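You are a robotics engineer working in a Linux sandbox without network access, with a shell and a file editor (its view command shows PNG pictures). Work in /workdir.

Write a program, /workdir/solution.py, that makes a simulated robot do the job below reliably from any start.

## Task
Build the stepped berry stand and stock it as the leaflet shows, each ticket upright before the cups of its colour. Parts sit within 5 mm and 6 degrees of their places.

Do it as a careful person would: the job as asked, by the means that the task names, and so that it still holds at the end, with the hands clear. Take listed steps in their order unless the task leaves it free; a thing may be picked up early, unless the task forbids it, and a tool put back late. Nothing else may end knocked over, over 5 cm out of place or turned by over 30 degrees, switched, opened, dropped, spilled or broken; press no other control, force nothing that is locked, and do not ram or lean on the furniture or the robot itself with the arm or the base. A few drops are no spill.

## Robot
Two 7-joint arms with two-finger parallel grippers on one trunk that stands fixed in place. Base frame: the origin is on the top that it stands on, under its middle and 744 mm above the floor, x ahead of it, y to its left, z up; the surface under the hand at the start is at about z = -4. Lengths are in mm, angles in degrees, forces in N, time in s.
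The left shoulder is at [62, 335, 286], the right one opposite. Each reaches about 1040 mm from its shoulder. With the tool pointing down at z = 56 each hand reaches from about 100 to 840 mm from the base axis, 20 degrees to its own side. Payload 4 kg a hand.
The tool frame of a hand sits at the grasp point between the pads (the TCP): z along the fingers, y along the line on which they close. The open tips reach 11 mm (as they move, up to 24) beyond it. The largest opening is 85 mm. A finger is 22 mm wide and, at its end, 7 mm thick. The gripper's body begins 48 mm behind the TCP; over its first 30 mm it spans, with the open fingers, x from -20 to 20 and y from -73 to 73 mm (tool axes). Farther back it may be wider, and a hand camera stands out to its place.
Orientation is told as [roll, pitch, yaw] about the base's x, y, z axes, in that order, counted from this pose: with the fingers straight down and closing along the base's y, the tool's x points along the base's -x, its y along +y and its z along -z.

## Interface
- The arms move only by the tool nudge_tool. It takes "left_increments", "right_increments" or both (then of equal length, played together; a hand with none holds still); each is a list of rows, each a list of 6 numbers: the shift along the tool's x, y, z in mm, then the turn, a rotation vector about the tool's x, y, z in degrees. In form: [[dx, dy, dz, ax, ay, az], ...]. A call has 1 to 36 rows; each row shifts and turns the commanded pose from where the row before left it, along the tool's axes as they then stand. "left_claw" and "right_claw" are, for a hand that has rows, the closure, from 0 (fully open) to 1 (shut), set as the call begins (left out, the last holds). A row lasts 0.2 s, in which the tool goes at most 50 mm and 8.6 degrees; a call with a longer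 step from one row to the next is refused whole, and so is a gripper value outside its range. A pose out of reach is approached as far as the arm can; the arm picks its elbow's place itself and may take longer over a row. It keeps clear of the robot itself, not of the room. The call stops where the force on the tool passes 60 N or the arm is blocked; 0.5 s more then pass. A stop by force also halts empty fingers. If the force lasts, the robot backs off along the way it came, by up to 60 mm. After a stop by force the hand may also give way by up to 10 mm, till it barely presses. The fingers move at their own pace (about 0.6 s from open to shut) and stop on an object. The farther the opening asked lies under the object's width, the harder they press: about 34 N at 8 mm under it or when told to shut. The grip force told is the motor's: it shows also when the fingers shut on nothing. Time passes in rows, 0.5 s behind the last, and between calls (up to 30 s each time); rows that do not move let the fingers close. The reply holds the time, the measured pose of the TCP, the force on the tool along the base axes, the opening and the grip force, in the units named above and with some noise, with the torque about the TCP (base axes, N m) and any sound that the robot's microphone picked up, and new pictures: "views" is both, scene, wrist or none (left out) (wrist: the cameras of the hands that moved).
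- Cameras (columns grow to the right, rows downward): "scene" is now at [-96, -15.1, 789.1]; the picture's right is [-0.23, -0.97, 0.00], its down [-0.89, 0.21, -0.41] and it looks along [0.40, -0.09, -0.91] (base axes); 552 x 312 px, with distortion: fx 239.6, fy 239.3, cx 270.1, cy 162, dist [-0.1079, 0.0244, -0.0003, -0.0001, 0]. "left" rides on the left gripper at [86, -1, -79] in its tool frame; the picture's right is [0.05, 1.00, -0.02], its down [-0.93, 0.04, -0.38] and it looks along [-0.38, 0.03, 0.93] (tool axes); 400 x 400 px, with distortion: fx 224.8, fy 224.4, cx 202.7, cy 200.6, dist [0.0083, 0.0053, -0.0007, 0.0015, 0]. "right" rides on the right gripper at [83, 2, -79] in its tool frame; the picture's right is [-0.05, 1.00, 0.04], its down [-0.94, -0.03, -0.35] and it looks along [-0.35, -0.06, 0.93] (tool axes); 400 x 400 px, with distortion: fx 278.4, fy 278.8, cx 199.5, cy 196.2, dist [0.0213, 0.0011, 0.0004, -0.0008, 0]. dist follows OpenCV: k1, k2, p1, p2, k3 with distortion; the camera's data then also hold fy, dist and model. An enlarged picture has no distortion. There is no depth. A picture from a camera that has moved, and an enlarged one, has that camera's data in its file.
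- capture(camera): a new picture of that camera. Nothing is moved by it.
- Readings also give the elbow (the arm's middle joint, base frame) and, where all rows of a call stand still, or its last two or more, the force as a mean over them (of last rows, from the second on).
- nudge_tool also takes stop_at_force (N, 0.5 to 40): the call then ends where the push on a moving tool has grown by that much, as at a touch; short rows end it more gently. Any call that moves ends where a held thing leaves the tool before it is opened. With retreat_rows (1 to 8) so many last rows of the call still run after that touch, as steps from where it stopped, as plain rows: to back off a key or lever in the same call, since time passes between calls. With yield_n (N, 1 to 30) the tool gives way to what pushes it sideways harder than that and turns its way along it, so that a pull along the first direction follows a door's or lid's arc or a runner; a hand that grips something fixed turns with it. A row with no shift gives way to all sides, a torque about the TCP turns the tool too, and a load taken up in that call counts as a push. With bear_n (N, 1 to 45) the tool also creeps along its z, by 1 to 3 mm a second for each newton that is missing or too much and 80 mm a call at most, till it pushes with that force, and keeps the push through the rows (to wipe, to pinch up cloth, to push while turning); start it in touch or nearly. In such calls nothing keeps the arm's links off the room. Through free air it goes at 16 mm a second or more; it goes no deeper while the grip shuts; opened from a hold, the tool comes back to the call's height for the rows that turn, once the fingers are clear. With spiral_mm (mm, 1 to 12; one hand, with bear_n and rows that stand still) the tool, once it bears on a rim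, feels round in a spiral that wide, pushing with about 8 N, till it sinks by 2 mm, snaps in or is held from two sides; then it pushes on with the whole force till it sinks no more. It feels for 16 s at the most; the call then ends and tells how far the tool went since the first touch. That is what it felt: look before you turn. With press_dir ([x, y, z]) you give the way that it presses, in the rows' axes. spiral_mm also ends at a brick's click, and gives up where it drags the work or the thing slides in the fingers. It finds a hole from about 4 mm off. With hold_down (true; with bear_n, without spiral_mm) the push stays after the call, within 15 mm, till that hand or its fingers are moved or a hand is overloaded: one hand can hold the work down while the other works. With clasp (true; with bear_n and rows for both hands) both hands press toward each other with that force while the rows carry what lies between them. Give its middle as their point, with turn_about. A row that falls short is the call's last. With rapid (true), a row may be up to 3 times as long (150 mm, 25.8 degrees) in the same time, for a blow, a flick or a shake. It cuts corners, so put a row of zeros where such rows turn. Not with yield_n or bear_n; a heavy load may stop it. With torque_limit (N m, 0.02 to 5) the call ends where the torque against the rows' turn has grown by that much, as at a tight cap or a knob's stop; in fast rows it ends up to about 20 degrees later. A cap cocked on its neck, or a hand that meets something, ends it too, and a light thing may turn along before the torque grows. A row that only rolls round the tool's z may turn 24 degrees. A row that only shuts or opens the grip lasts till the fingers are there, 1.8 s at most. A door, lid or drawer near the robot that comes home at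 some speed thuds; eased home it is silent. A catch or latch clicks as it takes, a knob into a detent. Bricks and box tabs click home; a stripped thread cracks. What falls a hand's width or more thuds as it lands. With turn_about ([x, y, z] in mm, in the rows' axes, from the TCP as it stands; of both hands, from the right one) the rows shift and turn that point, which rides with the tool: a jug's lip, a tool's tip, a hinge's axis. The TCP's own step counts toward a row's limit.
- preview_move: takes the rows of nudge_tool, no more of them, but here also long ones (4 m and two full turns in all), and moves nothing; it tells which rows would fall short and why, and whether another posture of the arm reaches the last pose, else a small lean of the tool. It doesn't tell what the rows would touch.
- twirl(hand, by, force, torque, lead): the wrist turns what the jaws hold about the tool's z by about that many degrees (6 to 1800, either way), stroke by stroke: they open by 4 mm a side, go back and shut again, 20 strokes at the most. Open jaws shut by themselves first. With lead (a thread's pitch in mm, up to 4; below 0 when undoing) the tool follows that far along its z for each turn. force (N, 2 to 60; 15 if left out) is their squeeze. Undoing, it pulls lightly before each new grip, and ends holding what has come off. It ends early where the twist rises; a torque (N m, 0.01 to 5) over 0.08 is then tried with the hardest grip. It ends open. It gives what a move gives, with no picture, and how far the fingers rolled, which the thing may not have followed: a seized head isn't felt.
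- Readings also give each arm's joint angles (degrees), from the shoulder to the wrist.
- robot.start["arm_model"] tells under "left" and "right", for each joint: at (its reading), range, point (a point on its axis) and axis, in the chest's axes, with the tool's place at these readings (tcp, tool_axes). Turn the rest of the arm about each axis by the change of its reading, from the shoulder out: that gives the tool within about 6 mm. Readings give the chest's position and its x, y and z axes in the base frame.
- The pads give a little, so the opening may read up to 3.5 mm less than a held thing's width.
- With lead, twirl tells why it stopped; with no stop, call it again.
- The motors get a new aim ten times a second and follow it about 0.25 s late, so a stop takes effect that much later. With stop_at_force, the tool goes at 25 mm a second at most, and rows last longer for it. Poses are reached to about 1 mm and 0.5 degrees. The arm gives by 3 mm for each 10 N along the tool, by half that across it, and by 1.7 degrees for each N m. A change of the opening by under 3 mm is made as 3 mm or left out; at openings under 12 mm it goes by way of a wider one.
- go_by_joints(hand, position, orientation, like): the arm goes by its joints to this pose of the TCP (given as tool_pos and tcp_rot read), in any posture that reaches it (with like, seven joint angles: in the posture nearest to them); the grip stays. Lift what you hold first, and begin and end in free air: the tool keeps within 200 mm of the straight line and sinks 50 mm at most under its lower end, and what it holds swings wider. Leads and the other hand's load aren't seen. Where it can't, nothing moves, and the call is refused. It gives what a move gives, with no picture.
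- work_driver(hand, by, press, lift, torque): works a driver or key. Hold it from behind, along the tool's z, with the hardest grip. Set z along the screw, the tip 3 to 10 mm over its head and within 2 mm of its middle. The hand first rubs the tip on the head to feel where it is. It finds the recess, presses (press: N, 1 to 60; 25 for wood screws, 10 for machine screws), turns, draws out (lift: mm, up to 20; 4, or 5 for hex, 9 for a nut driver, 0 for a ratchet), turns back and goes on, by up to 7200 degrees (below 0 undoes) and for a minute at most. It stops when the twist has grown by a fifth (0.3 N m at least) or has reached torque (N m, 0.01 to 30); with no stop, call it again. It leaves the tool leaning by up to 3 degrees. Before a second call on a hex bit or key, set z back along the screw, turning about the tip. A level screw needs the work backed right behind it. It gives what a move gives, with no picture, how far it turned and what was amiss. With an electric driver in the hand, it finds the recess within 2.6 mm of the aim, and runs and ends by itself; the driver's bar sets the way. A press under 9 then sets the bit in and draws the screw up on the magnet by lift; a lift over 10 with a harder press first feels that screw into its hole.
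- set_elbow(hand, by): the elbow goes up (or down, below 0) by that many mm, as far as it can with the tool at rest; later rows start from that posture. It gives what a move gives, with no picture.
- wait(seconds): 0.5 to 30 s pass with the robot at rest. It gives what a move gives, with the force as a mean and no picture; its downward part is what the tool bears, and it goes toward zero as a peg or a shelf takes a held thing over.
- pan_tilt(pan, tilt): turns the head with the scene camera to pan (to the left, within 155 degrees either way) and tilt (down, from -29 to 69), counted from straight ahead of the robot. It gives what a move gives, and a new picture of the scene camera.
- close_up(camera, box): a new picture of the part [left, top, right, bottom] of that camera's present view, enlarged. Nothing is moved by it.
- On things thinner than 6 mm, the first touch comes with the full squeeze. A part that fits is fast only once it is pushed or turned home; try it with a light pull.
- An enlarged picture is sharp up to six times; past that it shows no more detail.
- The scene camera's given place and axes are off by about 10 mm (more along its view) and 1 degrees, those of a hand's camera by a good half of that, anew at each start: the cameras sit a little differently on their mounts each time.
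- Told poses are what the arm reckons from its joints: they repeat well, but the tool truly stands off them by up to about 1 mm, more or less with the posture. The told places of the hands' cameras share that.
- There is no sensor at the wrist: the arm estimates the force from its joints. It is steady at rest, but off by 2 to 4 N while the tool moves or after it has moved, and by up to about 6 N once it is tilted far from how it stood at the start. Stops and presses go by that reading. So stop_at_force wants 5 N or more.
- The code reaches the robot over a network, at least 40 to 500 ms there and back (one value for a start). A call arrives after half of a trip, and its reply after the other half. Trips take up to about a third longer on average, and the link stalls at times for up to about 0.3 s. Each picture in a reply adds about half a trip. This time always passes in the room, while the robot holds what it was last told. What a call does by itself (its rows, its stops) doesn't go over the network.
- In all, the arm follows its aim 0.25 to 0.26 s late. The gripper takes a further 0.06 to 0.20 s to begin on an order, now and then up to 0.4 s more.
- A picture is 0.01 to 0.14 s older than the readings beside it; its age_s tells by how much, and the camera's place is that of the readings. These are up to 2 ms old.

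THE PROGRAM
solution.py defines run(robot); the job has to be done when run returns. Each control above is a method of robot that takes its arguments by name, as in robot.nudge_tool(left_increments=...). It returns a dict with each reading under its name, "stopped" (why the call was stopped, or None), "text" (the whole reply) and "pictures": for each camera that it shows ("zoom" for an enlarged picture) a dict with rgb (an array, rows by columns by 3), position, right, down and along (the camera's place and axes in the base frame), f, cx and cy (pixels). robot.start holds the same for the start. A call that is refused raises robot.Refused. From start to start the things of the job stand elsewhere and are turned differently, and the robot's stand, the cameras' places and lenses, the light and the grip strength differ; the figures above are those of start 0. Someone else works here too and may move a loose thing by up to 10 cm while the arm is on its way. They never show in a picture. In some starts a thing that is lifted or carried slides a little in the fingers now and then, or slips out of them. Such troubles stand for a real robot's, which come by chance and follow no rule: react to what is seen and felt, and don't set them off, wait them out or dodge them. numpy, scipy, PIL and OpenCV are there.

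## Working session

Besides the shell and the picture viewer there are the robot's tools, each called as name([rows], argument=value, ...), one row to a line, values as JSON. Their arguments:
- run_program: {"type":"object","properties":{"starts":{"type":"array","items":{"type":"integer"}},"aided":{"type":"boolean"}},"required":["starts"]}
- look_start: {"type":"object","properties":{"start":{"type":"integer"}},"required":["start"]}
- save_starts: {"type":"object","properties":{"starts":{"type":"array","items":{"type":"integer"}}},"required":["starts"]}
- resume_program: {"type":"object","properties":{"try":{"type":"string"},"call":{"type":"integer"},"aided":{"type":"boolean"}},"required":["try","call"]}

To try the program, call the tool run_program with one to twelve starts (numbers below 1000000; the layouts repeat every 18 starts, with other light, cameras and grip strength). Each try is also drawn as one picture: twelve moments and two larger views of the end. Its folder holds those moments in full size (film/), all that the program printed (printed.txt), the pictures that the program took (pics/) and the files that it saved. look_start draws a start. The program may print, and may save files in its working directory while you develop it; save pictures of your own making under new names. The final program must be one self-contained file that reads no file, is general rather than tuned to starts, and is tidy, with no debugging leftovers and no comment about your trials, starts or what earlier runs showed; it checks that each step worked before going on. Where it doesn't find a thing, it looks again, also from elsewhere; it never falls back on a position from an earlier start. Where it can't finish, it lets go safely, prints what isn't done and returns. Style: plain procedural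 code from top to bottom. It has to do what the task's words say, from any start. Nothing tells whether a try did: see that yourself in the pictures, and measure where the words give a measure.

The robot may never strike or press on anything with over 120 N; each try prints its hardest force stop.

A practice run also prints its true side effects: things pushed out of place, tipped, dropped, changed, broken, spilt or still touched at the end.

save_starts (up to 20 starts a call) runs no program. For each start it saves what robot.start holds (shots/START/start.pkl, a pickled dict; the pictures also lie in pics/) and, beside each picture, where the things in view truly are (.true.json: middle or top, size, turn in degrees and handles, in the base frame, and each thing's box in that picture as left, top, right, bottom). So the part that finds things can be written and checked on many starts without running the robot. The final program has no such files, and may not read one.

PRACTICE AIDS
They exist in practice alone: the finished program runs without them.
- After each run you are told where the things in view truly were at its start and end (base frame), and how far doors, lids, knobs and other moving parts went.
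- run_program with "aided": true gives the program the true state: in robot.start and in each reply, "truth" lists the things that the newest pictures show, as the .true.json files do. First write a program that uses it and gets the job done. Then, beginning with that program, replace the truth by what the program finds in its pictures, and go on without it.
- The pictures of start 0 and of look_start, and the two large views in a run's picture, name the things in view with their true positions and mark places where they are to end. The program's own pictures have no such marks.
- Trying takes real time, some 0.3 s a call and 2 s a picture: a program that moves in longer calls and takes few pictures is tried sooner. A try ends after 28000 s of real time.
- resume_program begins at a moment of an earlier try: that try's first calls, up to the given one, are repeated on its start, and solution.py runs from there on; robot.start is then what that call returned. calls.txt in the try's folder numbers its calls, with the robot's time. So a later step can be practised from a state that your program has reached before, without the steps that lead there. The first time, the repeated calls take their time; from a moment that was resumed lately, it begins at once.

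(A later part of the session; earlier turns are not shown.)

View /workdir/runs/075_start36007/pics/000_scene.png

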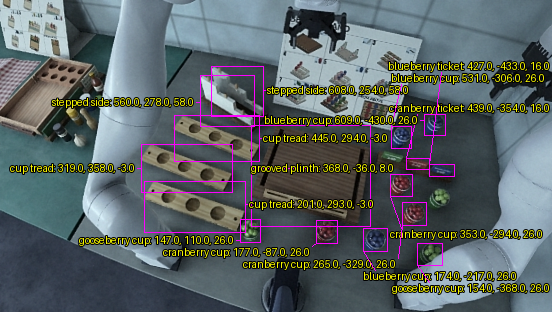

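```bash
cd /workdir && cat > dev/mont.py <<'E'
import sys,glob,cv2,os,numpy as np
r=glob.glob('runs/'+sys.argv[1]+'*')[0]
fs=sorted(glob.glob(r+'/pics/*_zoom.png'),key=lambda f:int(os.path.basename(f).split('_')[0]))
a,b,s=map(int,sys.argv[2:5]); S=int(sys.argv[5]) if len(sys.argv)>5 else 240
fs=[f for f in fs if a<=int(os.path.basename(f).split('_')[0])<=b][::s]
ims=[]
for f in fs:
    im=cv2.resize(cv2.imread(f),(S,S),interpolation=cv2.INTER_AREA); im=(255*(im/255)**0.75).astype(np.uint8)
    cv2.putText(im,os.path.basename(f).split('_')[0],(2,14),0,.5,(0,255,255)); ims.append(im)
n=1920//S
while len(ims)%n: ims.append(ims[0]*0)
cv2.imwrite('pics/a.png',np.vstack([np.hstack(ims[i:i+n]) for i in range(0,len(ims),n)]))
E
python3 dev/mont.py 074_start36007 10 135 1; ls runs/074_start36007/pics/*.png | xargs -n1 basename | sort -n | tail -2
```

```text
2549_zoom.png
2555_zoom.png
```

View /workdir/pics/a.png

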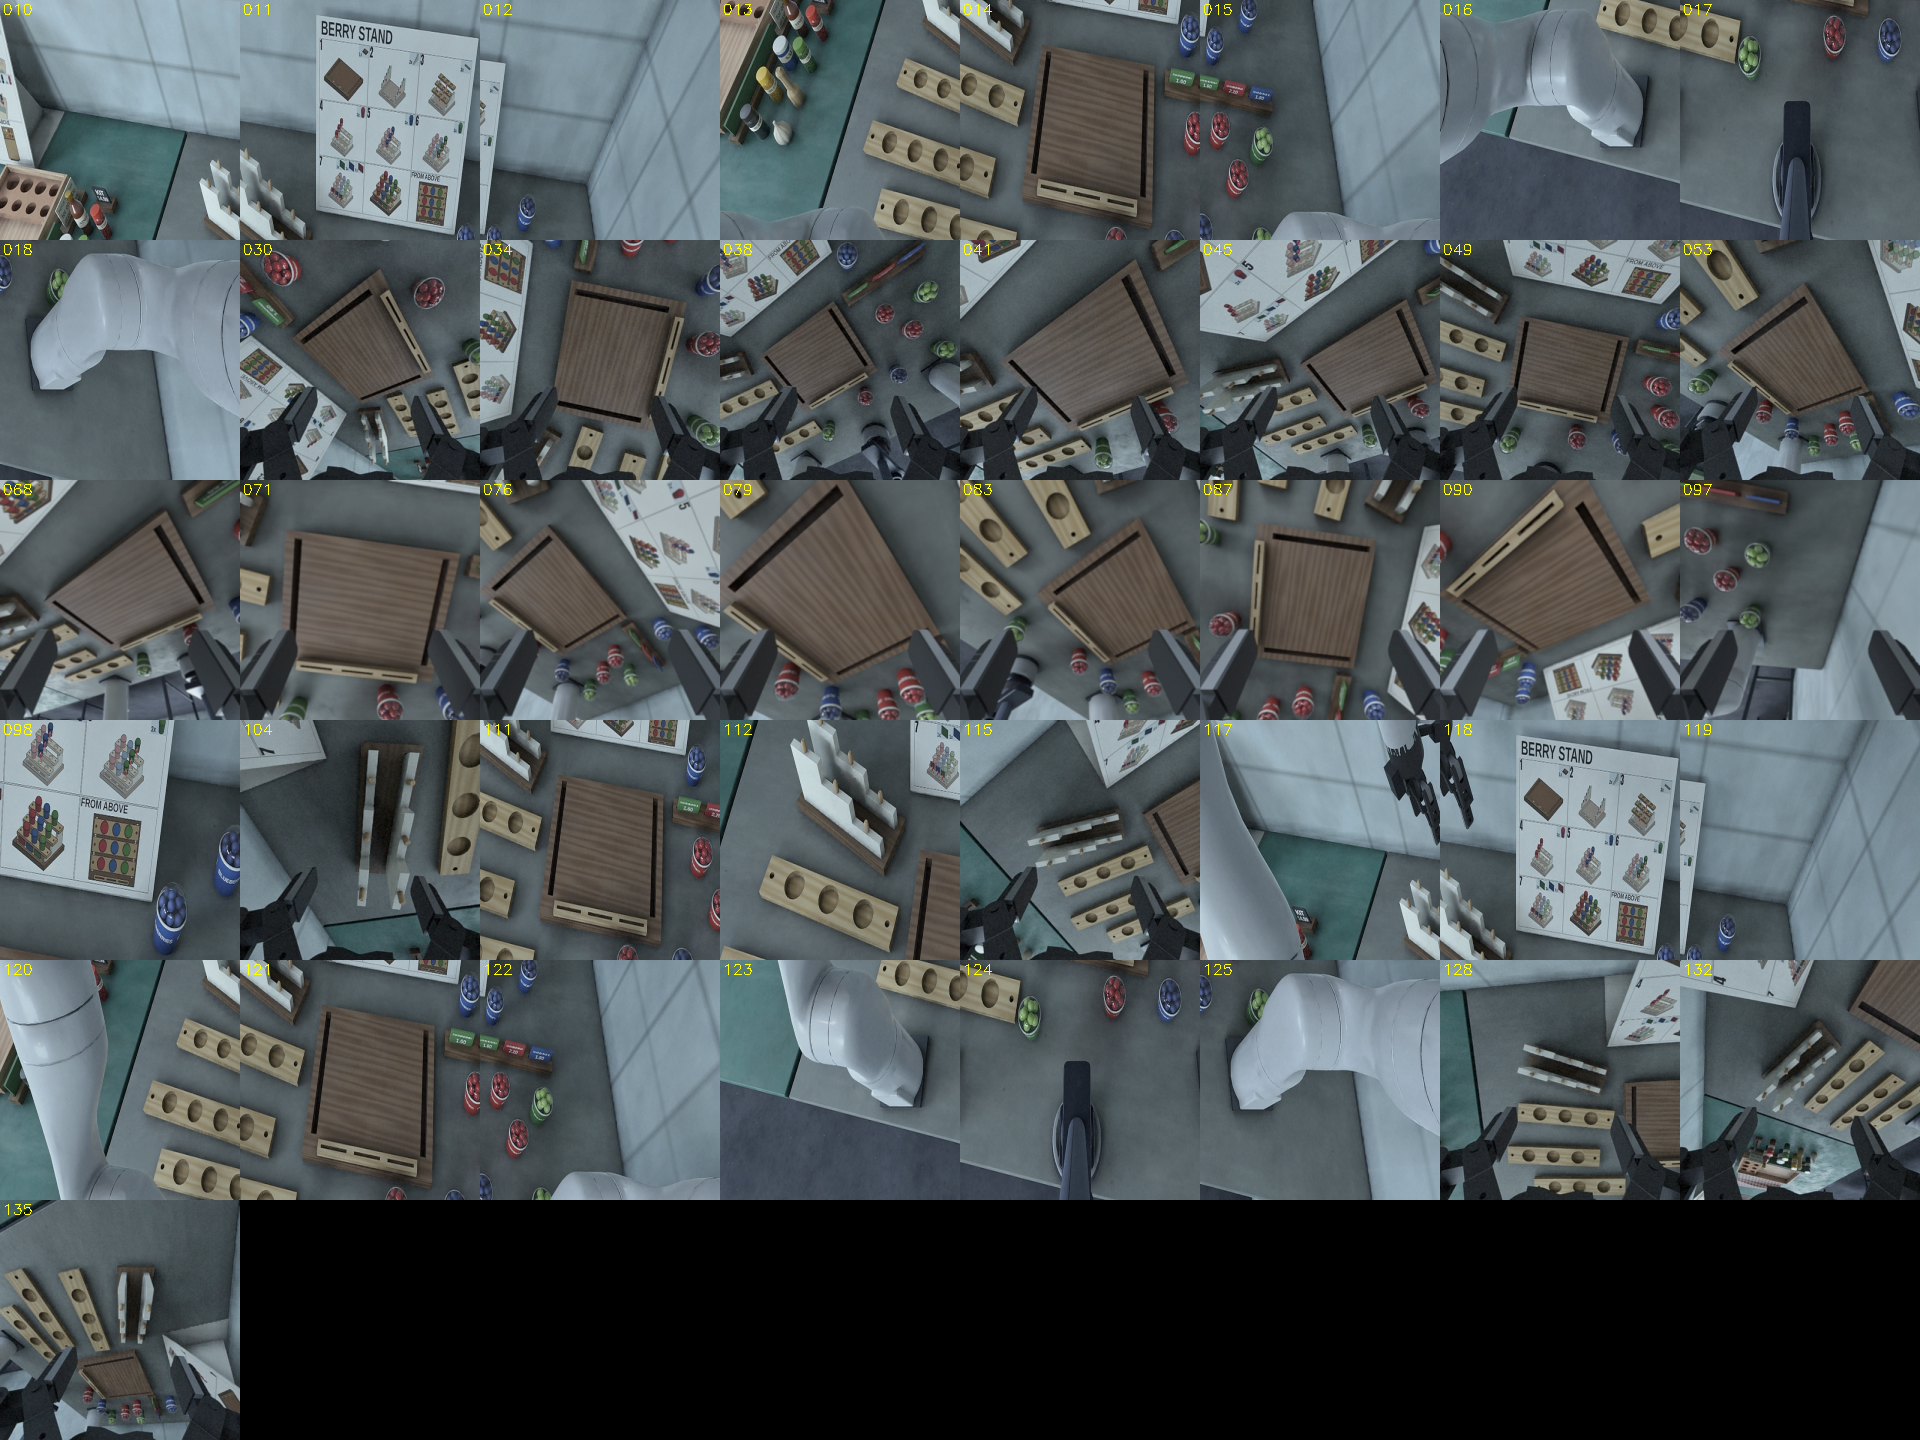

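```bash
cd /workdir && cat src/00_head.py src/30_see.py src/50_find.py
```

```text
"""Builds the stepped berry stand and stocks it as the leaflet shows.

Lengths are in mm and angles in degrees. A pose is a 4 x 4 matrix in the base frame.
"""
from functools import cache
from types import SimpleNamespace

import cv2
import numpy as np
from scipy import ndimage
from scipy.sparse.csgraph import dijkstra
from scipy.spatial.transform import Rotation

HANDS = ("left", "right")
CAMERAS = HANDS + ("scene",)
X, Y, Z = np.eye(3)
DOWN = np.diag([-1.0, 1.0, -1.0, 1.0])
PARKED = np.array([0.0, -22.0, 0.0, 80.0, 0.0, 65.0, 0.0])
ALOFT = np.array([0.0, -5.0, 0.0, 85.0, 0.0, 100.0, 0.0])  # out of the way with a load
HOVER, LIFT = 100, 75  # how far off the tool waits before a grip, and how high it lifts
SPARES, SLACK = (15, 7), 8.5  # how much wider than a thing the fingers open to take it and to leave it
ALL_ROUND = ((0, 20), (-70, -15), (70, -15))  # spins and leans of a hand that looks a thing over
ON_TABLE, ANYHOW = [7, 7, 0.3, 0.1, 0.1, 5], [14, 14, 14, 12, 12, 8]  # leeway of a fit along and about x, y and z

# Proportions of the kit; its size is measured. A part's origin is the middle of its foot, x runs along it.
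# The plinth's ticket rail lies toward -y, a side's highest step toward +x.
PLINTH = SimpleNamespace(length=288, width=240, height=21.8, groove_x=123.2, groove_y=10.9, groove_length=198,
                         groove_width=12.85, groove_floor=4, rail_y=-108.5, rail_length=218.6, rail_width=17.8,
                         rail_top=33.8, pitch=73.55, slot_length=57.25, slot_width=4.85, slot_floor=22)
SIDE = SimpleNamespace(run=65.45, thickness=11.9, low=37.7, rise=31.7, peg_radius=3.9, peg_shoulder=13.5, peg_height=16)
TREAD = SimpleNamespace(length=274, width=53.6, height=12.9, hole_x=123.1, hole_radius=4.4, pitch=73.4,
                        pocket_radius=19.75, pocket_floor=4)
TICKET = SimpleNamespace(length=55.55, thickness=3.97, height=39.7)
CUP = SimpleNamespace(foot_radius=17.4, neck_radius=22.6, neck=43.5, rim_radius=23.7, rim=45.8, mouth_radius=21.7,
                      height=65.3)
RACK = SimpleNamespace(floor=4, depth=16, bar_top=12, bar_width=35.8)
LEAFLET = SimpleNamespace(width=438, height=310, slope=60)
# Stretches of an open finger pad's outline, in the tool's frame: its far edge, its end and its near corner.
PAD = (((-10.7, 42.5, -20), (-10.7, 42.5, 5.9)), ((-5.7, 42.5, 10.9), (5.7, 42.5, 10.9)),
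       ((9.7, 42.2, 9.3), (9.7, 43.5, 9.3)))
# How far under a board's width the fingers close, for a weak and for a strong gripper (its force in N when shut).
STRENGTHS, SQUEEZE = (30, 45), (8, 6)
# How far under a cup's width the fingers are set before they slide onto it; closing them on it would dent it.
CUP_SQUEEZE = SimpleNamespace(first=3.3, least=1.8, most=4.7)
# How deep a part's seat is, and how far above the seat's floor it is let go.
ENTRY = {"side": 18, "tread": 16, "cup": 9, "ticket": 12}
LET_GO = {"side": 0, "tread": 0, "cup": 0, "ticket": 4}
# Offsets at which a part is tried in its seat, one after the other.
PROBES = ((0, 0), (0, 0), (0, 0), (1.4, 0), (-1.4, 0), (0, 0.8), (0, -0.8),
          (1.2, 1), (-1.2, -1), (1.2, -1), (-1.2, 1), (2.8, 0), (-2.8, 0))
# Turns about its x in which a part lies on the table, and in which it may lean on something.
LYING = {"side": (0, 90, -90), "tread": (0, 90, 180), "cup": (0, 82), "ticket": (0, 90)}
LEANING = {"side": (30, -30, 60, -60), "tread": (30, 60), "cup": (40, 120), "ticket": (30, 60)}
# Share of its outline that has to show for a part to count as seen where it is expected, and as found elsewhere.
TRUST = {"side": 0.45, "tread": 0.8, "cup": 0.4, "ticket": 0.5}
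FOUND = {"plinth": 0.7, "side": 0.7, "tread": 0.84, "cup": 0.56, "ticket": 0.72}
THIN = ("side", "ticket")

# Weights of red, green and blue that rise across an edge toward the named surface.
BRIGHT = np.array([0.33, 0.34, 0.33])
WOODEN = np.array([1.0, 0.0, -1.0])
CHALKY = np.array([0.0, 0.3, 0.7])
COLOURS = {"red": np.array([0.8, -0.8, 0.0]), "green": np.array([-0.7, 1.5, -0.8]), "blue": np.array([-0.6, -0.5, 1.1])}
# Hue, its leeway and the least saturation of a paint, in the plane of log(red / green) and log(green / blue).
PAINTS = {"wood": (46, 34, 0.12), "red": (-6, 24, 0.35), "green": (118, 34, 0.18), "blue": (-110, 32, 0.15)}


class Trouble(Exception):
    """A step did not work out."""


class Refusal(Trouble):
    """The robot refused a call."""


def varied(record, **changes):
    return SimpleNamespace(**{**vars(record), **changes})


# ---------------------------------------------------------------- fitting shapes to pictures

def lens(view, correction):
    """Matrix from the base frame to pixels; the correction is shift, turn and change of focal length in percent."""
    focal = view.focal * (1 + correction[6] / 100)
    inner = np.array([[focal, 0, view.middle[0], 0], [0, focal, view.middle[1], 0], [0, 0, 1, 0], [0, 0, 0, 1]])
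    return inner @ inverse(view.pose @ twist(correction))


def lens_of(w, view):
    return lens(view, w.correction[view.camera])


def eye_of(w, view):
    return (view.pose @ twist(w.correction[view.camera]))[:3, 3]


def project(matrix, points):
    seen = apply(matrix, points)
    return seen[..., :2] / np.maximum(seen[..., 2:], 1e-3) - 1e6 * (seen[..., 2:] < 10)


def in_picture(view, pixels, border=3):
    return ((pixels > border) & (pixels < np.array(view.image.shape[1::-1]) - 1 - border)).all(-1)


def sample(image, pixels):
    flat = np.clip(pixels, -9, 9999).astype(np.float32).reshape(-1, 2)
    padded = np.resize(flat, (len(flat) // 1024 + 1, 1024, 2))
    values = cv2.remap(image, padded, None, cv2.INTER_LINEAR, borderMode=cv2.BORDER_REPLICATE)
    return values.reshape(-1, *image.shape[2:])[:len(flat)].reshape(*pixels.shape[:-1], *image.shape[2:])


def hidden(points, eye, blocks, margin):
    """Which points have a block between them and the eye."""
    behind = np.zeros(len(points), bool)
    for first in range(0, len(points) * bool(len(blocks)), 2000):
        start = within_blocks(points[first:first + 2000], blocks)
        way = within_blocks(eye, blocks) - start + 1e-9
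        half = blocks[:, 12:15] + blocks[:, 15:] + margin
        a, b = (-half - start) / way, (half - start) / way
        enters, leaves = np.minimum(a, b).max(-1), np.maximum(a, b).min(-1)
        behind[first:first + 2000] = (np.maximum(enters, 0) < np.minimum(leaves, 0.9)).any(-1)
    return behind


def visible_edges(w, view, thing, pose):
    """The edge samples that the view should show: the thing's outline, or its face's where a thin part lies flat."""
    eye, placed = eye_of(w, view), sized(pose, w.scale)
    own_eye = apply(inverse(placed), eye)
    rays = unit(own_eye - thing.edges[:, :3])
    along, inner, outer = np.einsum("ni,nji->jn", rays, thing.edges[:, 3:12].reshape(-1, 3, 3))
    outline = np.abs(thing.edges[:, 7]) > 0.99 if lies_flat(thing, pose) else outer <= 0
    edges = thing.edges[outline & (inner > 0) & (np.abs(along) < 0.96) & (thing.edges[:, 2] >= thing.sunk)]
    edges = edges[in_picture(view, project(lens_of(w, view) @ placed, edges[:, :3]))]
    points = apply(placed, edges[:, :3])
    return edges[~(hidden(edges[:, :3], own_eye, thing.core, -0.15) | hidden(points, eye, view.robot, 1.5)
                   | hidden(points, eye, part_blocks(w, [thing]), -0.3))]


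def edge_pixels(matrix, edges):
    """Pixels of edge samples and the directions from them into their faces."""
    pixels = project(matrix, edges[:, :3])
    along = unit(project(matrix, edges[:, :3] + 0.2 * edges[:, 3:6]) - pixels)
    return pixels, along[..., ::-1] * [1, -1]


def find_steps(view, pixels, inward, tints, reach):
    """Offset and strength of the colour step nearest to each expected edge point."""
    offsets = np.arange(-reach - 3, reach + 3.01, 0.5)
    sideways = inward[:, None, None, ::-1] * [1, -1] * np.array([-1.5, -0.5, 0.5, 1.5])[:, None]
    across = pixels[:, None, None] + inward[:, None, None] * offsets[:, None, None]
    colours = sample(view.image, across + sideways).mean(2)
    slope = ndimage.gaussian_filter1d((colours * tints[:, None]).sum(-1), 1.8, axis=1, order=1) * 2
    slope /= colours.mean((1, 2))[:, None] + 15
    before, middle, after = slope[:, 4:-6], slope[:, 5:-5], slope[:, 6:-4]
    peaks = np.where((middle >= before) & (middle > after), np.maximum(middle, 0), 0)
    best = np.arange(len(pixels)), np.argmax(peaks / (1 + (offsets[5:-5] / reach) ** 2), 1)
    fine = 0.25 * (after[best] - before[best]) / np.maximum(2 * middle[best] - before[best] - after[best], 1e-9)
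    return offsets[5:-5][best[1]] + np.clip(fine, -0.25, 0.25), peaks[best]


def fit(sights, matrices, spread, reaches, guess=0.0):
    """Finds the unknowns that lay edge samples on the pictures' edges.

    sights pairs views with samples, matrices(unknowns) gives each pair's projection and spread says how far
    the unknowns may stray from zero. Returns them, their uncertainty and the share of samples found per pair.
    """
    spread = np.asarray(spread, float)
    values = guess + np.zeros(len(spread))
    for reach in reaches:
        found, weights = [], []
        for (view, edges), matrix in zip(sights, matrices(values)):
            pixels, inward = edge_pixels(matrix, edges)
            offset, strength = find_steps(view, pixels, inward, edges[:, 12:], reach)
            found.append((edges[:, :3], pixels + inward * offset[:, None], inward))
            weights.append(np.clip((strength - 0.008) / 0.05, 0, 1))
        weights = np.concatenate(weights)

        def misses(unknowns):
            return np.concatenate([((project(matrix, points) - pixels) * inward).sum(1)
                                   for (points, pixels, inward), matrix in zip(found, matrices(unknowns))])

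        miss = misses(values)
        rates = np.stack([misses(values + 0.001 * step) - miss for step in np.diag(spread)], 1) / 0.001
        for tolerance in reach * np.array([0.8, 0.5, 0.3, 0.25]):
            weighted = rates.T * (weights / (1 + (miss / tolerance) ** 2) ** 2 / (3 * tolerance) ** 2)
            doubt = np.linalg.inv(weighted @ rates + np.eye(len(spread)))
            step = -doubt @ (weighted @ miss + values / spread)
            values, miss = values + step * spread, miss + rates @ step
    good = np.split((np.abs(miss) < 1.2) & (weights > 0.1), np.cumsum([len(edges) for _, edges in sights])[:-1])
    return values, np.sqrt(np.diag(doubt)) * spread, np.array([hits.mean() for hits in good])


# ---------------------------------------------------------------- finding things

def grid(low, high, step, level):
    lines = np.arange(low[0], high[0], step), np.arange(low[1], high[1], step), level
    return np.stack(np.meshgrid(*lines), -1).reshape(-1, 3)


def open_to(w, view, points):
    """Which points are in the picture and not behind the robot."""
    return in_picture(view, project(lens_of(w, view), points)) & ~hidden(points, eye_of(w, view), view.robot, 0)


def table_colour(w, view):
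    """The commonest nearly neutral colour at the table's level."""
    points = grid([0, -500], [700, 500], 8, w.table)
    colours = sample(cv2.blur(view.image, (5, 5)), project(lens_of(w, view), points[open_to(w, view, points)]))
    logs = np.log(np.vstack([colours, np.full(3, np.median(view.image))]) + 4)
    cast = np.zeros(2)
    for share in (60, 50, 40):
        away = length(np.diff(logs) - cast)
        common = np.median(logs[away <= np.percentile(away, share)], 0)
        cast = np.diff(common)
    return np.exp(common) - 4


def balanced(w, view):
    """Sets the camera's white balance from this view."""
    table = table_colour(w, view)
    w.balance[view.camera] = w.balance[view.camera] * table.mean() / table
    view.image = (view.image * table.mean() / table).astype(np.float32)
    return view


def pixels_per_mm(w, view):
    return view.focal / max(1.2 * eye_of(w, view)[2], 150)


def paint_map(w, view, paint):
    """1 where the view shows the paint, with lettering and small gaps filled in, and 0 elsewhere."""
    if paint not in view.maps:
        soft = cv2.GaussianBlur(view.image, (0, 0), 1.0)
        red, green, blue = cv2.split(np.log(soft + 4))
        hue, saturation = bearing(red - green, green - blue), np.hypot(red - green, green - blue)
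        if paint == "white":
            mask = (saturation < 0.16) & (soft.mean(-1) > 1.15 * table_colour(w, view).mean())
        else:
            middle, leeway, least = PAINTS[paint]
            mask = (np.abs(wrap(hue - middle)) < leeway) & (saturation > least)
        size = 2 * round(4 * pixels_per_mm(w, view)) + 1
        disc = cv2.getStructuringElement(cv2.MORPH_ELLIPSE, (size, size))
        mask = cv2.medianBlur(mask.astype(np.uint8), 3)
        view.maps[paint] = cv2.morphologyEx(mask, cv2.MORPH_CLOSE, disc).astype(np.float32)
    return view.maps[paint]


def outline_scores(matrix, eye, image, edges, places, reach):
    """For each place, how well the image steps up across the edges when they are shifted there."""
    which, edge_of = np.nonzero(((eye - places) @ edges[:, 6:9].T > (edges[:, :3] * edges[:, 6:9]).sum(1))
                                & ((eye - places) @ edges[:, 9:12].T <= (edges[:, :3] * edges[:, 9:12]).sum(1)))
    pixels, inward = edge_pixels(matrix, np.c_[places[which] + edges[edge_of, :3], edges[edge_of, 3:6]])
    inside, outside = sample(image, pixels + reach * inward), sample(image, pixels - reach * inward)
    rise = ((inside - outside) * edges[edge_of, 12:]).sum(1) / ((inside + outside).mean(1) / 2 + 15)
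    total = np.bincount(which, np.tanh(np.maximum(rise, 0) / 0.15), len(places))
    return total / (np.bincount(which, None, len(places)) + 1)


def search(w, view, thing, places, turns, step, count, least):
    """The poses, made of a place and a turn, in which the thing's outline matches the view best.

    At least that share of its spots has to show its paint; with none asked for, the thing is near its known pose.
    """
    matrix, eye = lens_of(w, view), eye_of(w, view)
    reach = 0.5 * step * pixels_per_mm(w, view) + 0.5
    soft = cv2.GaussianBlur(view.image, (0, 0), 0.6 * reach)
    paint = cv2.GaussianBlur(paint_map(w, view, thing.paint), (0, 0), 0.6 * reach)
    edges = w.random.permutation(thing.edges[thing.edges[:, 2] >= thing.sunk])[:2000 if thing.kind == "cup" else 300]
    if least:
        middle = middle_of(w, thing, turns[0])[2] * Z
        places = places[sample(cv2.dilate(paint, np.ones((15, 15))), project(matrix, places + middle)) > 0.5]
        places = places[open_to(w, view, places + middle)]
    else:
        edges = visible_edges(w, view, thing, thing.pose)
    found = []
    for turned in turns:
        spots, near = apply(sized(turned, w.scale), thing.spots), places
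        for some, needed in ((spots[::len(spots) // 3], 0.6 * least), (spots, least)):
            score = sample(paint, project(matrix, near[:, None] + some)).mean(1) * bool(least)
            near, score = near[score >= needed], score[score >= needed]
        for i in range(0, len(near), 1000):
            outline = moved_edges(edges, turned, w.scale)
            score[i:i + 1000] += outline_scores(matrix, eye, soft, outline, near[i:i + 1000], reach)
        found += [(score[i], shift(*near[i]) @ turned) for i in np.argsort(-score)[:40 * count - 39]]
    best = []
    for _, pose in sorted(found, key=lambda pair: -pair[0]):
        if all(length(pose[:3, 3] - other[:3, 3]) > 2.5 * step for other in best):
            best.append(pose)
            if len(best) == count:
                break
    return best


def refine(w, views, thing, pose, spread, reaches, axes=np.eye(4)):
    """The thing's pose fitted to the views, and the share of its outline that they show.

    The spread holds the leeway along and about the given axes.
    """
    support = 0.0
    for stage in (reaches[:-1], reaches[-2:]):
        sights = [(view, edges) for view in views if len(edges := visible_edges(w, view, thing, pose)) > 11]
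        if not sights:
            return pose, 0.0
        middle = shift(*middle_of(w, thing, pose)) @ axes
        before = np.array([lens_of(w, view) @ middle for view, _ in sights])
        after = sized(inverse(middle) @ pose, w.scale)
        values, _, shares = fit(sights, lambda v: before @ twist(v) @ after, spread, stage)
        pose = middle @ twist(values) @ inverse(middle) @ pose
        support = np.average(shares, weights=[len(edges) for _, edges in sights])
    return pose, support


def painted(w, views, thing, pose):
    """Share of the thing's spots that show its paint; those behind other parts or on the robot's mast cannot."""
    shown, blocks = [0.7], np.vstack([part_blocks(w, [thing]), swollen(mast_blocks()[1:-1], 14)])
    for view in views:
        spots = apply(sized(pose, w.scale), thing.spots)
        spots = spots[open_to(w, view, spots)]
        paint = sample(paint_map(w, view, thing.paint), project(lens_of(w, view), spots))
        shown += list(paint * ~hidden(spots, eye_of(w, view), blocks, -3))
    return np.mean(shown)


def settle(w, views, thing, start, spread, axes=np.eye(4)):
    reach = int(np.clip(max(spread[:2]) * views[0].focal / length(eye_of(w, views[0]) - start[:3, 3]), 4, 12))
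    return refine(w, views, thing, start, spread, [reach, reach] + [reach, 7, 5] * (spread is ANYHOW) + [3, 2, 2], axes)


def best_match(w, views, thing, starts, spread):
    """The best of the fits from several starting poses, and the trust that its outline and paint deserve."""
    fits = [settle(w, views, thing, start, spread) for start in starts]
    fits = [(pose, support * min(1.0, painted(w, views, thing, pose) / 0.65) - 0.08 * (tilt_of(pose) > 110))
            for pose, support in fits]
    return max(fits, key=lambda pair: pair[1], default=(None, 0.0))


def locate(w, view, thing, spread, axes=np.eye(4)):
    """Pose and support of a thing that stands within a few spreads of where it is expected."""
    middle = shift(*middle_of(w, thing, thing.pose)) @ axes
    axis = np.argmax(spread[3:])
    angles = np.linspace(-3, 3, 6 * int(np.ceil(spread[3 + axis] / 4)) + 1) * spread[3 + axis]
    turns = middle @ turn(np.eye(3)[axis], angles) @ inverse(middle) @ thing.pose
    steps = [np.arange(-round(1.5 * reach), round(1.5 * reach) + 1) * 2.5 * (reach > 1) for reach in spread[:3]]
    places = np.unique(np.stack(np.meshgrid(*steps), -1).reshape(-1, 3), axis=0) @ axes[:3, :3].T
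    expected = refine(w, [view], thing, thing.pose, spread, [4, 3, 2, 2], axes)
    starts = [thing.pose] + search(w, view, thing, places, turns, 2.5, 3, 0.0)
    best = max((settle(w, [view], thing, start, spread, axes) for start in starts), key=lambda pair: pair[1])
    return best if best[1] > expected[1] + 0.06 else expected


def find_and_size(w, view, thing, low, high, turns):
    """Pose and scale of a large thing whose size is known only roughly."""
    places = grid(low, high, 10, w.table + np.arange(-90, 91, 36))
    starts = search(w, view, thing, places, turns, 13, 4, 0.7)
    pose, trust = best_match(w, [view], thing, starts, [13, 13, 30, 0.2, 0.2, 5])
    if trust < 0.6:
        raise Trouble(f"the {thing.name} was not found")
    eye = eye_of(w, view)
    factor = (eye[2] - w.table) / (eye[2] - pose[2, 3])
    return shift(*(factor - 1) * (pose[:3, 3] - eye)) @ pose, factor * w.scale


def table_edge(w, view, frame, outward, across, sense):
    """How far along the frame's x the table ends: where the brightness steps up (sense 1) or down (-1) along a line."""
    points = apply(frame, np.stack(np.meshgrid(outward, across, 0), -1).reshape(-1, 3))
    level = np.log(sample(view.image, project(lens_of(w, view), points)).mean(1) + 8)
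    clear = open_to(w, view, points) & ~hidden(points + 9 * Z, eye_of(w, view), surroundings(w), 6) & (level > 2.2)
    level, clear = level.reshape(len(across), -1), clear.reshape(len(across), -1)
    clear = clear[:, 6:] & clear[:, :-6]
    steps = np.tanh(sense * (level[:, 6:] - level[:, :-6]) / 0.25) * clear
    return outward[3 + np.argmax(steps.sum(0) / (clear.sum(0) + 0.3 * len(across)))]


def find_room(w, view):
    """Finds the leaflet, the walls behind it and on the right, and the next table on the left."""
    plain = varied(w, scale=1.0, room={})
    leaflet = new_thing("leaflet")
    turns = turn(Z, np.arange(-118, -61, 2)) @ turn(X, LEAFLET.slope)
    pose, size = find_and_size(plain, view, leaflet, [380, -450], [800, 450], turns)
    frame = shift(*pose[:3, 3]) @ turn(Z, yaw_of(pose) + 90)
    plain.room["leaflet"] = moved(leaflet.blocks, pose, size)
    back = table_edge(plain, view, frame, np.arange(110, 400, 3), np.arange(-500, 600, 10), 1)
    right = table_edge(plain, view, frame @ turn(Z, -90), np.arange(240, 900, 3), np.arange(-500, back, 8), 1)
    left = table_edge(plain, view, frame @ turn(Z, 90), np.arange(240, 1100, 3), np.arange(-back, 500, 8), -1)
    walls = [block([back - 15, -1500, 0], [back + 300, 1500, 1500]),
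             block([-1500, -right - 300, 0], [back, 15 - right, 1500]),
             block([-900, left + 50, 0], [back, left + 900, 230])]
    w.room.update(leaflet=swollen(plain.room["leaflet"], 6), walls=moved(walls, frame))
    w.leaflet = sized(pose, size)
    w.top = SimpleNamespace(frame=frame, low=[-700, 10 - right], high=[back, left])


def free_places(w, view, step, around):
    """Points of the table that the view shows; around is a point and a radius, or None."""
    places = apply(w.top.frame, grid(w.top.low, w.top.high, step, 0)) * [1, 1, 0] + w.table * Z
    if around:
        places = places[length(places[:, :2] - around[0][:2]) < around[1]]
    places = places[in_picture(view, project(lens_of(w, view), places))]
    return places[~hidden(places, eye_of(w, view), w.room["leaflet"], -6)]


def search_steps(thing):
    """How finely a thing is sought, in place and in angle."""
    return {"plinth": (10, 4), "side": (7, 6), "tread": (7, 4), "ticket": (4, 9), "cup": (3, 15)}[thing.kind]


def find_upright(w, view, thing, around=None):
    """Looks for a loose thing that stands as it was laid out."""
    step, angle = search_steps(thing)
    places = free_places(w, view, step, around) + RACK.floor * Z * bool(thing.sunk)
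    places = places[clearance(places[:, None] + 8 * Z, 0.0, part_blocks(w, [thing])) > 14]
    turns = turn(Z, np.arange(0, 360 / len(likenesses(thing)), angle))
    starts = search(w, view, thing, places, turns, step, 4, 0.6 if thing.colour else 0.7)
    pose, trust = best_match(w, [view], thing, starts, [step, step, 0.5, 0.1, 0.1, 5])
    print(" ", thing.name, round(trust, 2), end="")  # DEV
    if trust > FOUND[thing.kind]:
        thing.pose = pose
        if thing.sunk:
            rack = swollen(new_thing("slot").blocks, 1) if thing.colour else block([-112, -22, -4], [112, 22, 16])
            thing.rack, w.room[id(thing)] = pose, moved(rack, pose, w.scale)
    return trust > FOUND[thing.kind]


def unexplained(w, view, paint):
    """The view with the paint of the known parts faded."""
    mask = paint_map(w, view, paint).copy()
    for thing in w.things[1:]:
        if thing.pose is not None and thing.paint == paint:
            pixels = project(lens_of(w, view) @ sized(thing.pose, w.scale), thing.edges[:, :3])
            if np.abs(pixels).max() < 9999:
                cv2.fillConvexPoly(mask, cv2.convexHull(pixels.astype(np.int32)), 0.4)
    return varied(view, maps={paint: mask})


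def fallen_poses(w, view, thing, around, tilts, levels):
    """For each tilt and each height above the table, the poses in which the thing matches the view best."""
    step, angle = search_steps(thing)
    places, yaws = free_places(w, view, step, around), turn(Z, np.arange(0, 360, angle))
    turns = [yaws @ resting(w, thing, turn(X, tilt)) for tilt in tilts]
    return [pose for turned in turns for level in levels
            for pose in search(w, view, thing, places + level * Z, turned, step, 2, 0.55)]


def rocked(w, thing, pose):
    """The pose, and the same tipped a little to each side about the thing's middle."""
    middle = shift(*thing.spots.mean(0) * w.scale)
    return [pose] + [pose @ middle @ turn(axis, 16) @ inverse(middle) for axis in circle(0, 0, 0, 1, 6)]


def match_fallen(w, views, thing, around):
    """Pose and trust of a thing that may lie anyhow; the bare table is the likeliest place."""
    views = [unexplained(w, view, thing.paint) for view in views]
    starts = fallen_poses(w, views[0], thing, around, LYING[thing.kind], [0])
    level = best_match(w, views, thing, starts, ON_TABLE)
    if level[1] > 0.9:
        return level
    starts += fallen_poses(w, views[0], thing, around, LYING[thing.kind], [22, 50, 80, 110])
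    starts += fallen_poses(w, views[0], thing, around, LEANING[thing.kind], [0, 30, 70])
    free = best_match(w, views, thing, starts, ANYHOW)
    if free[1] > 0:
        free = best_match(w, views, thing, rocked(w, thing, free[0]), ANYHOW)
    if free[1] <= level[1] + 0.06:
        return level
    if level[0] is not None and max(misfit(thing, free[0], level[0])) < 6:
        return level[0], free[1]
    return free


def lettering_up(w, view, ticket, pose):
    """The ticket's pose with its top where the name is, which is printed wider than the price."""
    poses = pose, pose @ shift(z=TICKET.height * w.scale) @ turn(Y, 180)
    points = np.array([[sign * x, 0, z] for sign in (-1, 1) for x in range(15, 24) for z in range(28, 33)])
    ink = [sample(view.image, project(lens_of(w, view) @ sized(way, w.scale), points)).min(1).mean() for way in poses]
    return poses[np.argmax(ink)]


def find_missing(w, view):
    given_up = set()
    for thing in w.things:
        if thing.pose is None and thing.name not in given_up and not find_upright(w, view, thing):
            given_up.add(thing.name)
    return sorted(given_up)
```

```bash
cd /workdir && cat src/60_survey.py src/78_recover.py src/80_world.py
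```

```text
# ---------------------------------------------------------------- getting to know the table

def look_at(w, hand, point, distance, spin=None, lean=0.0):
    """A view of the point from a hand's camera, with the tool turned about as wished."""
    spins, leans = (values.ravel() for values in np.meshgrid(np.arange(-180, 180, 15), np.arange(-40, 41, 10)))
    tools = turn(Z, spins) @ turn(Y, leans) @ DOWN
    tools[:, :3, 3] = point - tools[:, :3, :3] @ apply(w.mount[hand], distance * Z)
    visit(w, hand, tools, ((leans - lean) / 15) ** 2 + (0 if spin is None else (wrap(spins - spin) / 30) ** 2))
    return snap(w, hand)


def close_views(w, point, distance, stances):
    """Views of the point from the nearer hand, for each spin (from the arm's direction) and lean within its reach."""
    hand, views = HANDS[bool(point[1] < 0)], []
    facing = bearing(*(point - w.arms[hand].shoulder)[:2]) + 180
    for spin, lean in stances:
        try:
            travel(w, other_hand(hand), PARKED)
            views.append(look_at(w, hand, point, distance, None if spin is None else facing + spin, lean))
        except Trouble as trouble:
            print(f"One view is left out: {trouble}.")
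            back_off(w, hand)
    return views


def plinth_views(w, hand):
    """Views of the plinth from several sides and at several slants."""
    middle = w.plinth.pose[:3, 3]
    facing = bearing(*(middle - w.arms[hand].shoulder)[:2]) + 180
    views = []
    for spin, lean, distance, aside in ((-90, -15, 390, 0), (-45, 20, 330, 0), (0, 0, 460, 110), (0, 0, 290, 0),
                                        (0, 0, 400, -110), (45, 20, 400, 0), (90, -15, 340, 0)):
        try:
            views.append(look_at(w, hand, middle + apply(turn(Z, facing), aside * Y), distance, facing + spin, lean))
        except Trouble as trouble:
            print(f"One view of the plinth is left out: {trouble}.")
            back_off(w, hand)
    if len(views) < 3:
        raise Trouble(f"the {hand} camera could not be calibrated")
    table = np.median([table_colour(w, view) for view in views], 0)
    w.balance[hand] = w.balance[hand] * table.mean() / table
    return views


def pad_edges(w, view):
    """Samples of the open pads' outlines that a hand's view shows."""
    edges = np.vstack([edge(a, b, Z, Z, -BRIGHT, length(b - a) / 8)
                       for sign in (-1, 1) for a, b in np.array(PAD)[:, ::-sign] * [1, sign, 1]])
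    return edges[in_picture(view, project(lens_of(w, view) @ view.tool, edges[:, :3]), 5)]


def calibrate(w, views):
    """Fits the cameras' mountings together with the plinth's place, height and size.

    Each arm may misjudge the plinth's place a little. Its finger pads pin its camera down for work at close range.
    """
    hand = [6, 6, 6, 0.6, 0.6, 0.6, 0.3] + 3 * [0.7] + 3 * [0.1]
    spread = np.r_[hand, hand, 10, 10, 15, 1, 1, 1, 0.3, 6 * [0.01], 15, 15, 8, 1.5, 0.04]
    pose, scale, total = w.plinth.pose, w.scale, np.zeros(len(spread))

    def placed(v):
        return pose @ twist([*v[39:42], 0, 0, v[42]]), scale * (1 + v[43])

    def matrices(v):
        (plinth, size), own = placed(v), dict(zip(CAMERAS, v[:39].reshape(3, 13)))
        return ([lens(view, own[view.camera]) @ sized(plinth @ twist(own[view.camera][7:]), size) for view in views]
                + [lens(view, own[view.camera]) @ view.tool for view, _ in pads])

    for stage, reaches in enumerate(([30, 24, 18, 12, 8, 5], [8, 5], [5, 3, 2, 2, 2])):
        pads = [(view, pad_edges(w, view)) for view in views if stage and view.camera in HANDS]
        sights = [(view, visible_edges(w, view, w.plinth, w.plinth.pose)) for view in views]
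        total, _, shares = fit(sights + pads, matrices, spread, reaches, total)
        w.correction = dict(zip(CAMERAS, total[:39].reshape(3, 13)[:, :7]))
        w.plinth.pose, w.scale = placed(total)
    print("calibrated", w.correction, shares, w.plinth.pose[:3, 3], yaw_of(w.plinth.pose), w.scale * 288)  # DEV
    w.table, shares = w.plinth.pose[2, 3], shares[:len(views)]
    if shares.min() < 0.5 or shares.mean() < 0.75:
        raise Trouble("the views of the plinth do not agree")


def patrol(w, view, near):
    """Points from which to look the table over: first those near the given one and hidden in the scene view."""
    points = apply(w.top.frame, grid(np.add(w.top.low, [100, 120]), w.top.high, 240, 0))
    points = points[~hidden(points, eye_of(w, view), w.room["leaflet"], 0)]
    shown = [open_to(w, view, point + circle(0, 0, 0, 80)).mean() for point in points]
    return points[np.argsort(shown + length(points - near) / 400)]


def find_parts(w, view):
    """Finds the parts in a scene view, and with the hands' cameras where that fails."""
    missing = find_missing(w, view)
    kin = [thing.pose[:3, 3] for thing in w.things if thing.pose is not None and thing.kind in " ".join(missing)]
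    for point in patrol(w, view, np.mean(kin or [np.zeros(3)], 0)):
        for close in close_views(w, point, 460, [(None, 0)] if missing else []):
            missing = find_missing(w, close)
            print("looked", point, missing)  # DEV


def read_leaflet(w):
    """The colours of the three columns, left to right, from the leaflet's last panel."""
    panel = grid([LEAFLET.width * 0.16, 0], [LEAFLET.width * 0.5, LEAFLET.height * 0.32], 1, 0)
    points = apply(w.leaflet, panel)
    for attempt in range(3):
        close = close_views(w, points.mean(0), 300 + 60 * attempt, [(None, 0)] if attempt else [])
        view = close[0] if close else snap_at(w, "scene", points)
        shown = ~hidden(points, eye_of(w, view), part_blocks(w, ()), 4)
        pixels, across = project(lens_of(w, view), points), (panel[:, 0] - panel[0, 0]).round().astype(int)
        paints = {colour: sample(paint_map(w, view, colour), pixels) * shown for colour in COLOURS}
        counts = {colour: ndimage.uniform_filter1d(np.bincount(across, paints[colour]), 11) for colour in COLOURS}
        order = sorted(counts, key=lambda colour: counts[colour].argmax())
        pitches = np.diff([counts[colour].argmax() for colour in order])
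        print("leaflet", order, pitches, [c.max() for c in counts.values()])  # DEV
        if min(count.max() for count in counts.values()) > 12 and pitches.min() > 0.6 * pitches.max():
            return order
    raise Trouble("the leaflet could not be read")


def measure_strength(w, hand):
    """Shuts the empty fingers a few times; the highest force counts."""
    for opening in (20, 20, 85):
        w.strength = max(w.strength, nudge(w, hand, np.zeros((8, 6)), 0)[hand + "_grip_force"])
        print("strength", w.reading[hand + "_grip_force"])  # DEV
        set_fingers(w, hand, opening)


def begin_afresh(w):
    """Nothing is known but that the robot stands on the table; the hands keep high above it."""
    w.correction, w.table, w.scale = dict.fromkeys(CAMERAS, np.zeros(7)), -4.0, 1.0
    w.room = {"unseen": block([-400, -1500, 0], [1500, 1500, 130])}
    w.plinth = new_thing("plinth")
    w.things = [w.plinth] + [new_thing(kind) for kind in 3 * ["tread"] + 2 * ["side"]]
    w.things += [new_thing(kind, colour=colour) for kind in 3 * ["cup"] + ["ticket"] for colour in COLOURS]


def survey(w):
    """Measures the room and the cameras, finds the parts and reads the leaflet; tells whether that worked."""
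    for pan, tilt in ((0, 58), (-14, 54), (14, 54), (0, 48), (0, 64)):
        begin_afresh(w)
        try:
            clear_hands(w)
            turn_head(w, pan, tilt)
            views = [balanced(w, panorama(w))]
            turns = turn(Z, np.arange(0, 360, 4))
            w.plinth.pose, w.scale = find_and_size(w, views[0], w.plinth, [100, -480], [620, 480], turns)
            find_room(w, views[0])
            for hand in HANDS:
                measure_strength(w, hand)
                views += plinth_views(w, hand)
                travel(w, hand, PARKED)
            calibrate(w, views)
            w.plinth.anchor = w.plinth.pose
            find_room(w, views[0])
            find_parts(w, views[0])
            w.columns = read_leaflet(w)
            del w.room["unseen"]
            return True
        except Trouble as trouble:
            print(f"Looking again: {trouble}.")
    return False


# ---------------------------------------------------------------- after a mishap

def clear_hand(w, hand):
    """Raises the hand and parks it, unless it still holds something."""
    try:
        back_off(w, hand)
        if w.held[hand]:
            check_hold(w, hand)
    except Trouble as trouble:
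        print(f"On raising the {hand} hand: {trouble}.")
    if not w.held[hand]:
        travel(w, hand, PARKED)
        set_fingers(w, hand, 85)


def clear_hands(w):
    for hand in HANDS:
        clear_hand(w, hand)


def find_stand(w):
    for hand in HANDS:
        travel(w, hand, ALOFT if w.held[hand] else PARKED)
    stand = whole_stand(w)
    if not find_upright(varied(w, things=loose(w)), panorama(w), stand, (stand.pose[:3, 3], 130)):
        raise Trouble("the stand was not found again")
    set_base(w, w.plinth, stand.pose)
    w.stand_lost = False


def sightings(w, near):
    """Views in which to seek a lost thing, each with the part of the table to search: near the point, then all."""
    near = np.r_[near[:2], w.table]
    yield snap_at(w, "scene", near + circle(0, 0, 0, 190)), (near, 170)
    for view in close_views(w, near, 400, [(None, 10)]):
        yield view, (near, 200)
    whole = panorama(w)
    yield whole, None
    for point in patrol(w, whole, near):
        for view in close_views(w, point, 460, [(None, 0)]):
            yield view, None


def examine(w, thing, pose):
    """Looks from close by and from several sides at what seems to be the lost thing; tells whether it is."""
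    thing.pose, middle = pose, middle_of(w, thing, pose)
    views = close_views(w, middle, 250 if thing.colour else 340, ALL_ROUND)
    thing.pose, thing.sunk = None, 0
    if not views:
        return False
    pose, trust = match_fallen(w, views, thing, (middle, 80))
    if thing.rack is not None and length(thing.rack[:3, 3] - middle) < 100:
        racked = best_match(w, views, varied(thing, sunk=RACK.depth), [thing.rack], [5, 2, 0.5, 2, 0.1, 1])
        if racked[1] > max(trust - 0.03, FOUND[thing.kind]):
            (pose, trust), thing.sunk = racked, RACK.depth
    print("  EXAMINE", thing.name, pose is not None and (middle_of(w, thing, pose), round(tilt_of(pose))), round(trust, 2))  # DEV
    if trust > FOUND[thing.kind]:
        thing.pose = lettering_up(w, views[0], thing, pose) if thing.kind == "ticket" and tilt_of(pose) > 20 else pose
    return thing.pose is not None


def find_lost(w, thing):
    """Looks for a thing until it is found or the whole table has been seen."""
    for view, around in sightings(w, 300 * X if thing.last_seen is None else thing.last_seen):
        if thing.sunk:
            if find_upright(w, view, thing, around) and examine(w, thing, thing.pose):
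                return
        else:
            pose, trust = match_fallen(w, [view], thing, around)
            print("  SEEK", thing.name, view.camera, pose is not None and (middle_of(w, thing, pose), round(tilt_of(pose))), round(trust, 2))  # DEV
            if trust > 0.8 * FOUND[thing.kind] and examine(w, thing, pose):
                return


def recover(w, name):
    """Finds again what has gone astray; a part that turns out to sit in an open seat stays there."""
    for thing in loose(w):
        if thing.pose is None and (thing.last_seen is not None or thing.name == name) and not any(w.held.values()):
            find_lost(w, thing)
            if thing.pose is None:
                thing.last_seen, thing.sunk = None, 0
                continue
            for wanted, seat in open_steps(w):
                if wanted == thing.name and max(misfit(thing, thing.pose, w.plinth.pose @ seat)) < 4:
                    thing.seat = seat


def inspect_stand(w):
    """Looks from several sides whether the parts that bear nothing still sit where they belong."""
    views = close_views(w, apply(w.plinth.pose, 60 * Z), 360, [(-70, -10), (0, 20), (70, -10)])
    clear_hands(w)
    for view in views[:1]:
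        watch_stand(w, view)
    for view in views[1:]:
        check_base(w, view, w.plinth)
    parts = seated(w)
    for thing in parts:
        if thing.colour or not any(other.kind == {"side": "tread", "tread": "cup"}[thing.kind] for other in parts):
            if not check_seat(w, views, thing):
                print(f"The {thing.name} has left its seat.")


# ---------------------------------------------------------------- the job

def new_world(robot):
    start = robot.start
    w = SimpleNamespace(robot=robot, reading=start, arms={hand: read_arm(start, hand) for hand in HANDS},
                        head=camera_pose(start["pictures"]["scene"]), balance=dict.fromkeys(CAMERAS, np.ones(3)),
                        held=dict.fromkeys(HANDS), hold={}, grasp={}, strength=0.0, stand_lost=False,
                        squeeze=CUP_SQUEEZE.first, random=np.random.default_rng(0))
    w.cameras = {camera: {**picture, "rgb": None, "size": np.array(picture["rgb"].shape[1::-1])}
                 for camera, picture in start["pictures"].items()}
    w.mount = {hand: inverse(tool_of(w, hand)) @ camera_pose(start["pictures"][hand]) for hand in HANDS}
    return w


def open_steps(w):
    """Names and seats of the parts that the stand still lacks, in the leaflet's order."""
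    p = PLINTH
    rows = [(p.groove_y + (i - 1) * SIDE.run, p.groove_floor + SIDE.low + i * SIDE.rise) for i in range(3)]
    steps = [("side", (i * p.groove_x, p.groove_y, p.groove_floor), 90) for i in (-1, 1)]
    steps += [("tread", (0, y, z), 0) for y, z in rows]
    steps += [(f"{colour} cup", (i * TREAD.pitch, y, z + TREAD.pocket_floor), 0)
              for i, colour in enumerate(w.columns, -1) for y, z in rows]
    steps += [(f"{colour} ticket", (i * p.pitch, p.rail_y, p.slot_floor), 0) for i, colour in enumerate(w.columns, -1)]
    steps = [(name, shift(*w.scale * np.array(place)) @ turn(Z, yaw)) for name, place, yaw in steps]
    return [(name, seat) for name, seat in steps if not any(gap(seat, thing.seat)[0] < 1 for thing in seated(w))]


def do_step(w, name, seat):
    hand = next((hand for hand in HANDS if w.held[hand]), None) or fetch(w, name, seat)
    thing = w.held[hand]
    thing.seat = insert(w, hand, w.plinth, seat)
    view = snap(w, hand)
    check_base(w, view, w.plinth)
    if not check_seat(w, [view], thing):
        raise Trouble(f"the {thing.name} is not in its seat")


def regroup(w, failures):
    """Frees the hands after a mishap, and looks the stand over when mishaps keep coming.

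    A held thing is kept for one more go, unless it is a cup that has been pushed far up between the pads.
    """
    clear_hands(w)
    if w.stand_lost:
        find_stand(w)
    else:
        follow_stand(w)
    for hand in HANDS:
        if w.held[hand] and (failures > 1 or w.grasp[hand].slide[1] < -10):
            set_aside(w, hand)
    if failures % 3 == 0 and seated(w):
        inspect_stand(w)


def build(w):
    """Works through the steps, trying each again after a mishap; tells whether the stand passed the last look."""
    failures, most_seated = 0, 0
    while failures < 14:
        checkpoint(w)  # DEV
        try:
            if failures:
                regroup(w, failures)
            if open_steps(w):
                recover(w, open_steps(w)[0][0])
            if open_steps(w):
                do_step(w, *open_steps(w)[0])
            if len(seated(w)) > most_seated:
                failures, most_seated = 0, len(seated(w))
            if not open_steps(w):
                inspect_stand(w)
                if not open_steps(w):
                    return True
                failures += 1
        except Trouble as trouble:
            print(f"Trying again: {trouble}.")
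            failures += 1
    return False


def give_up(w):
    """Puts down what the hands hold, if need be on whatever is below, and takes the hands away."""
    for hand in HANDS:
        for way in (set_aside, lower_here, clear_hand):
            try:
                if w.held[hand] or way is clear_hand:
                    way(w, hand)
            except Trouble as trouble:
                print(f"On freeing the {hand} hand: {trouble}.")


def run(robot):
    w = new_world(robot)
    if not survey(w):
        give_up(w)
        print("Not done: nothing has been built, because the table could not be surveyed.")
    elif build(w):
        print("The stand is built and stocked.")
    else:
        give_up(w)
        print("Not done:", ", ".join(name for name, _ in open_steps(w)) or "the last look at the stand")
```

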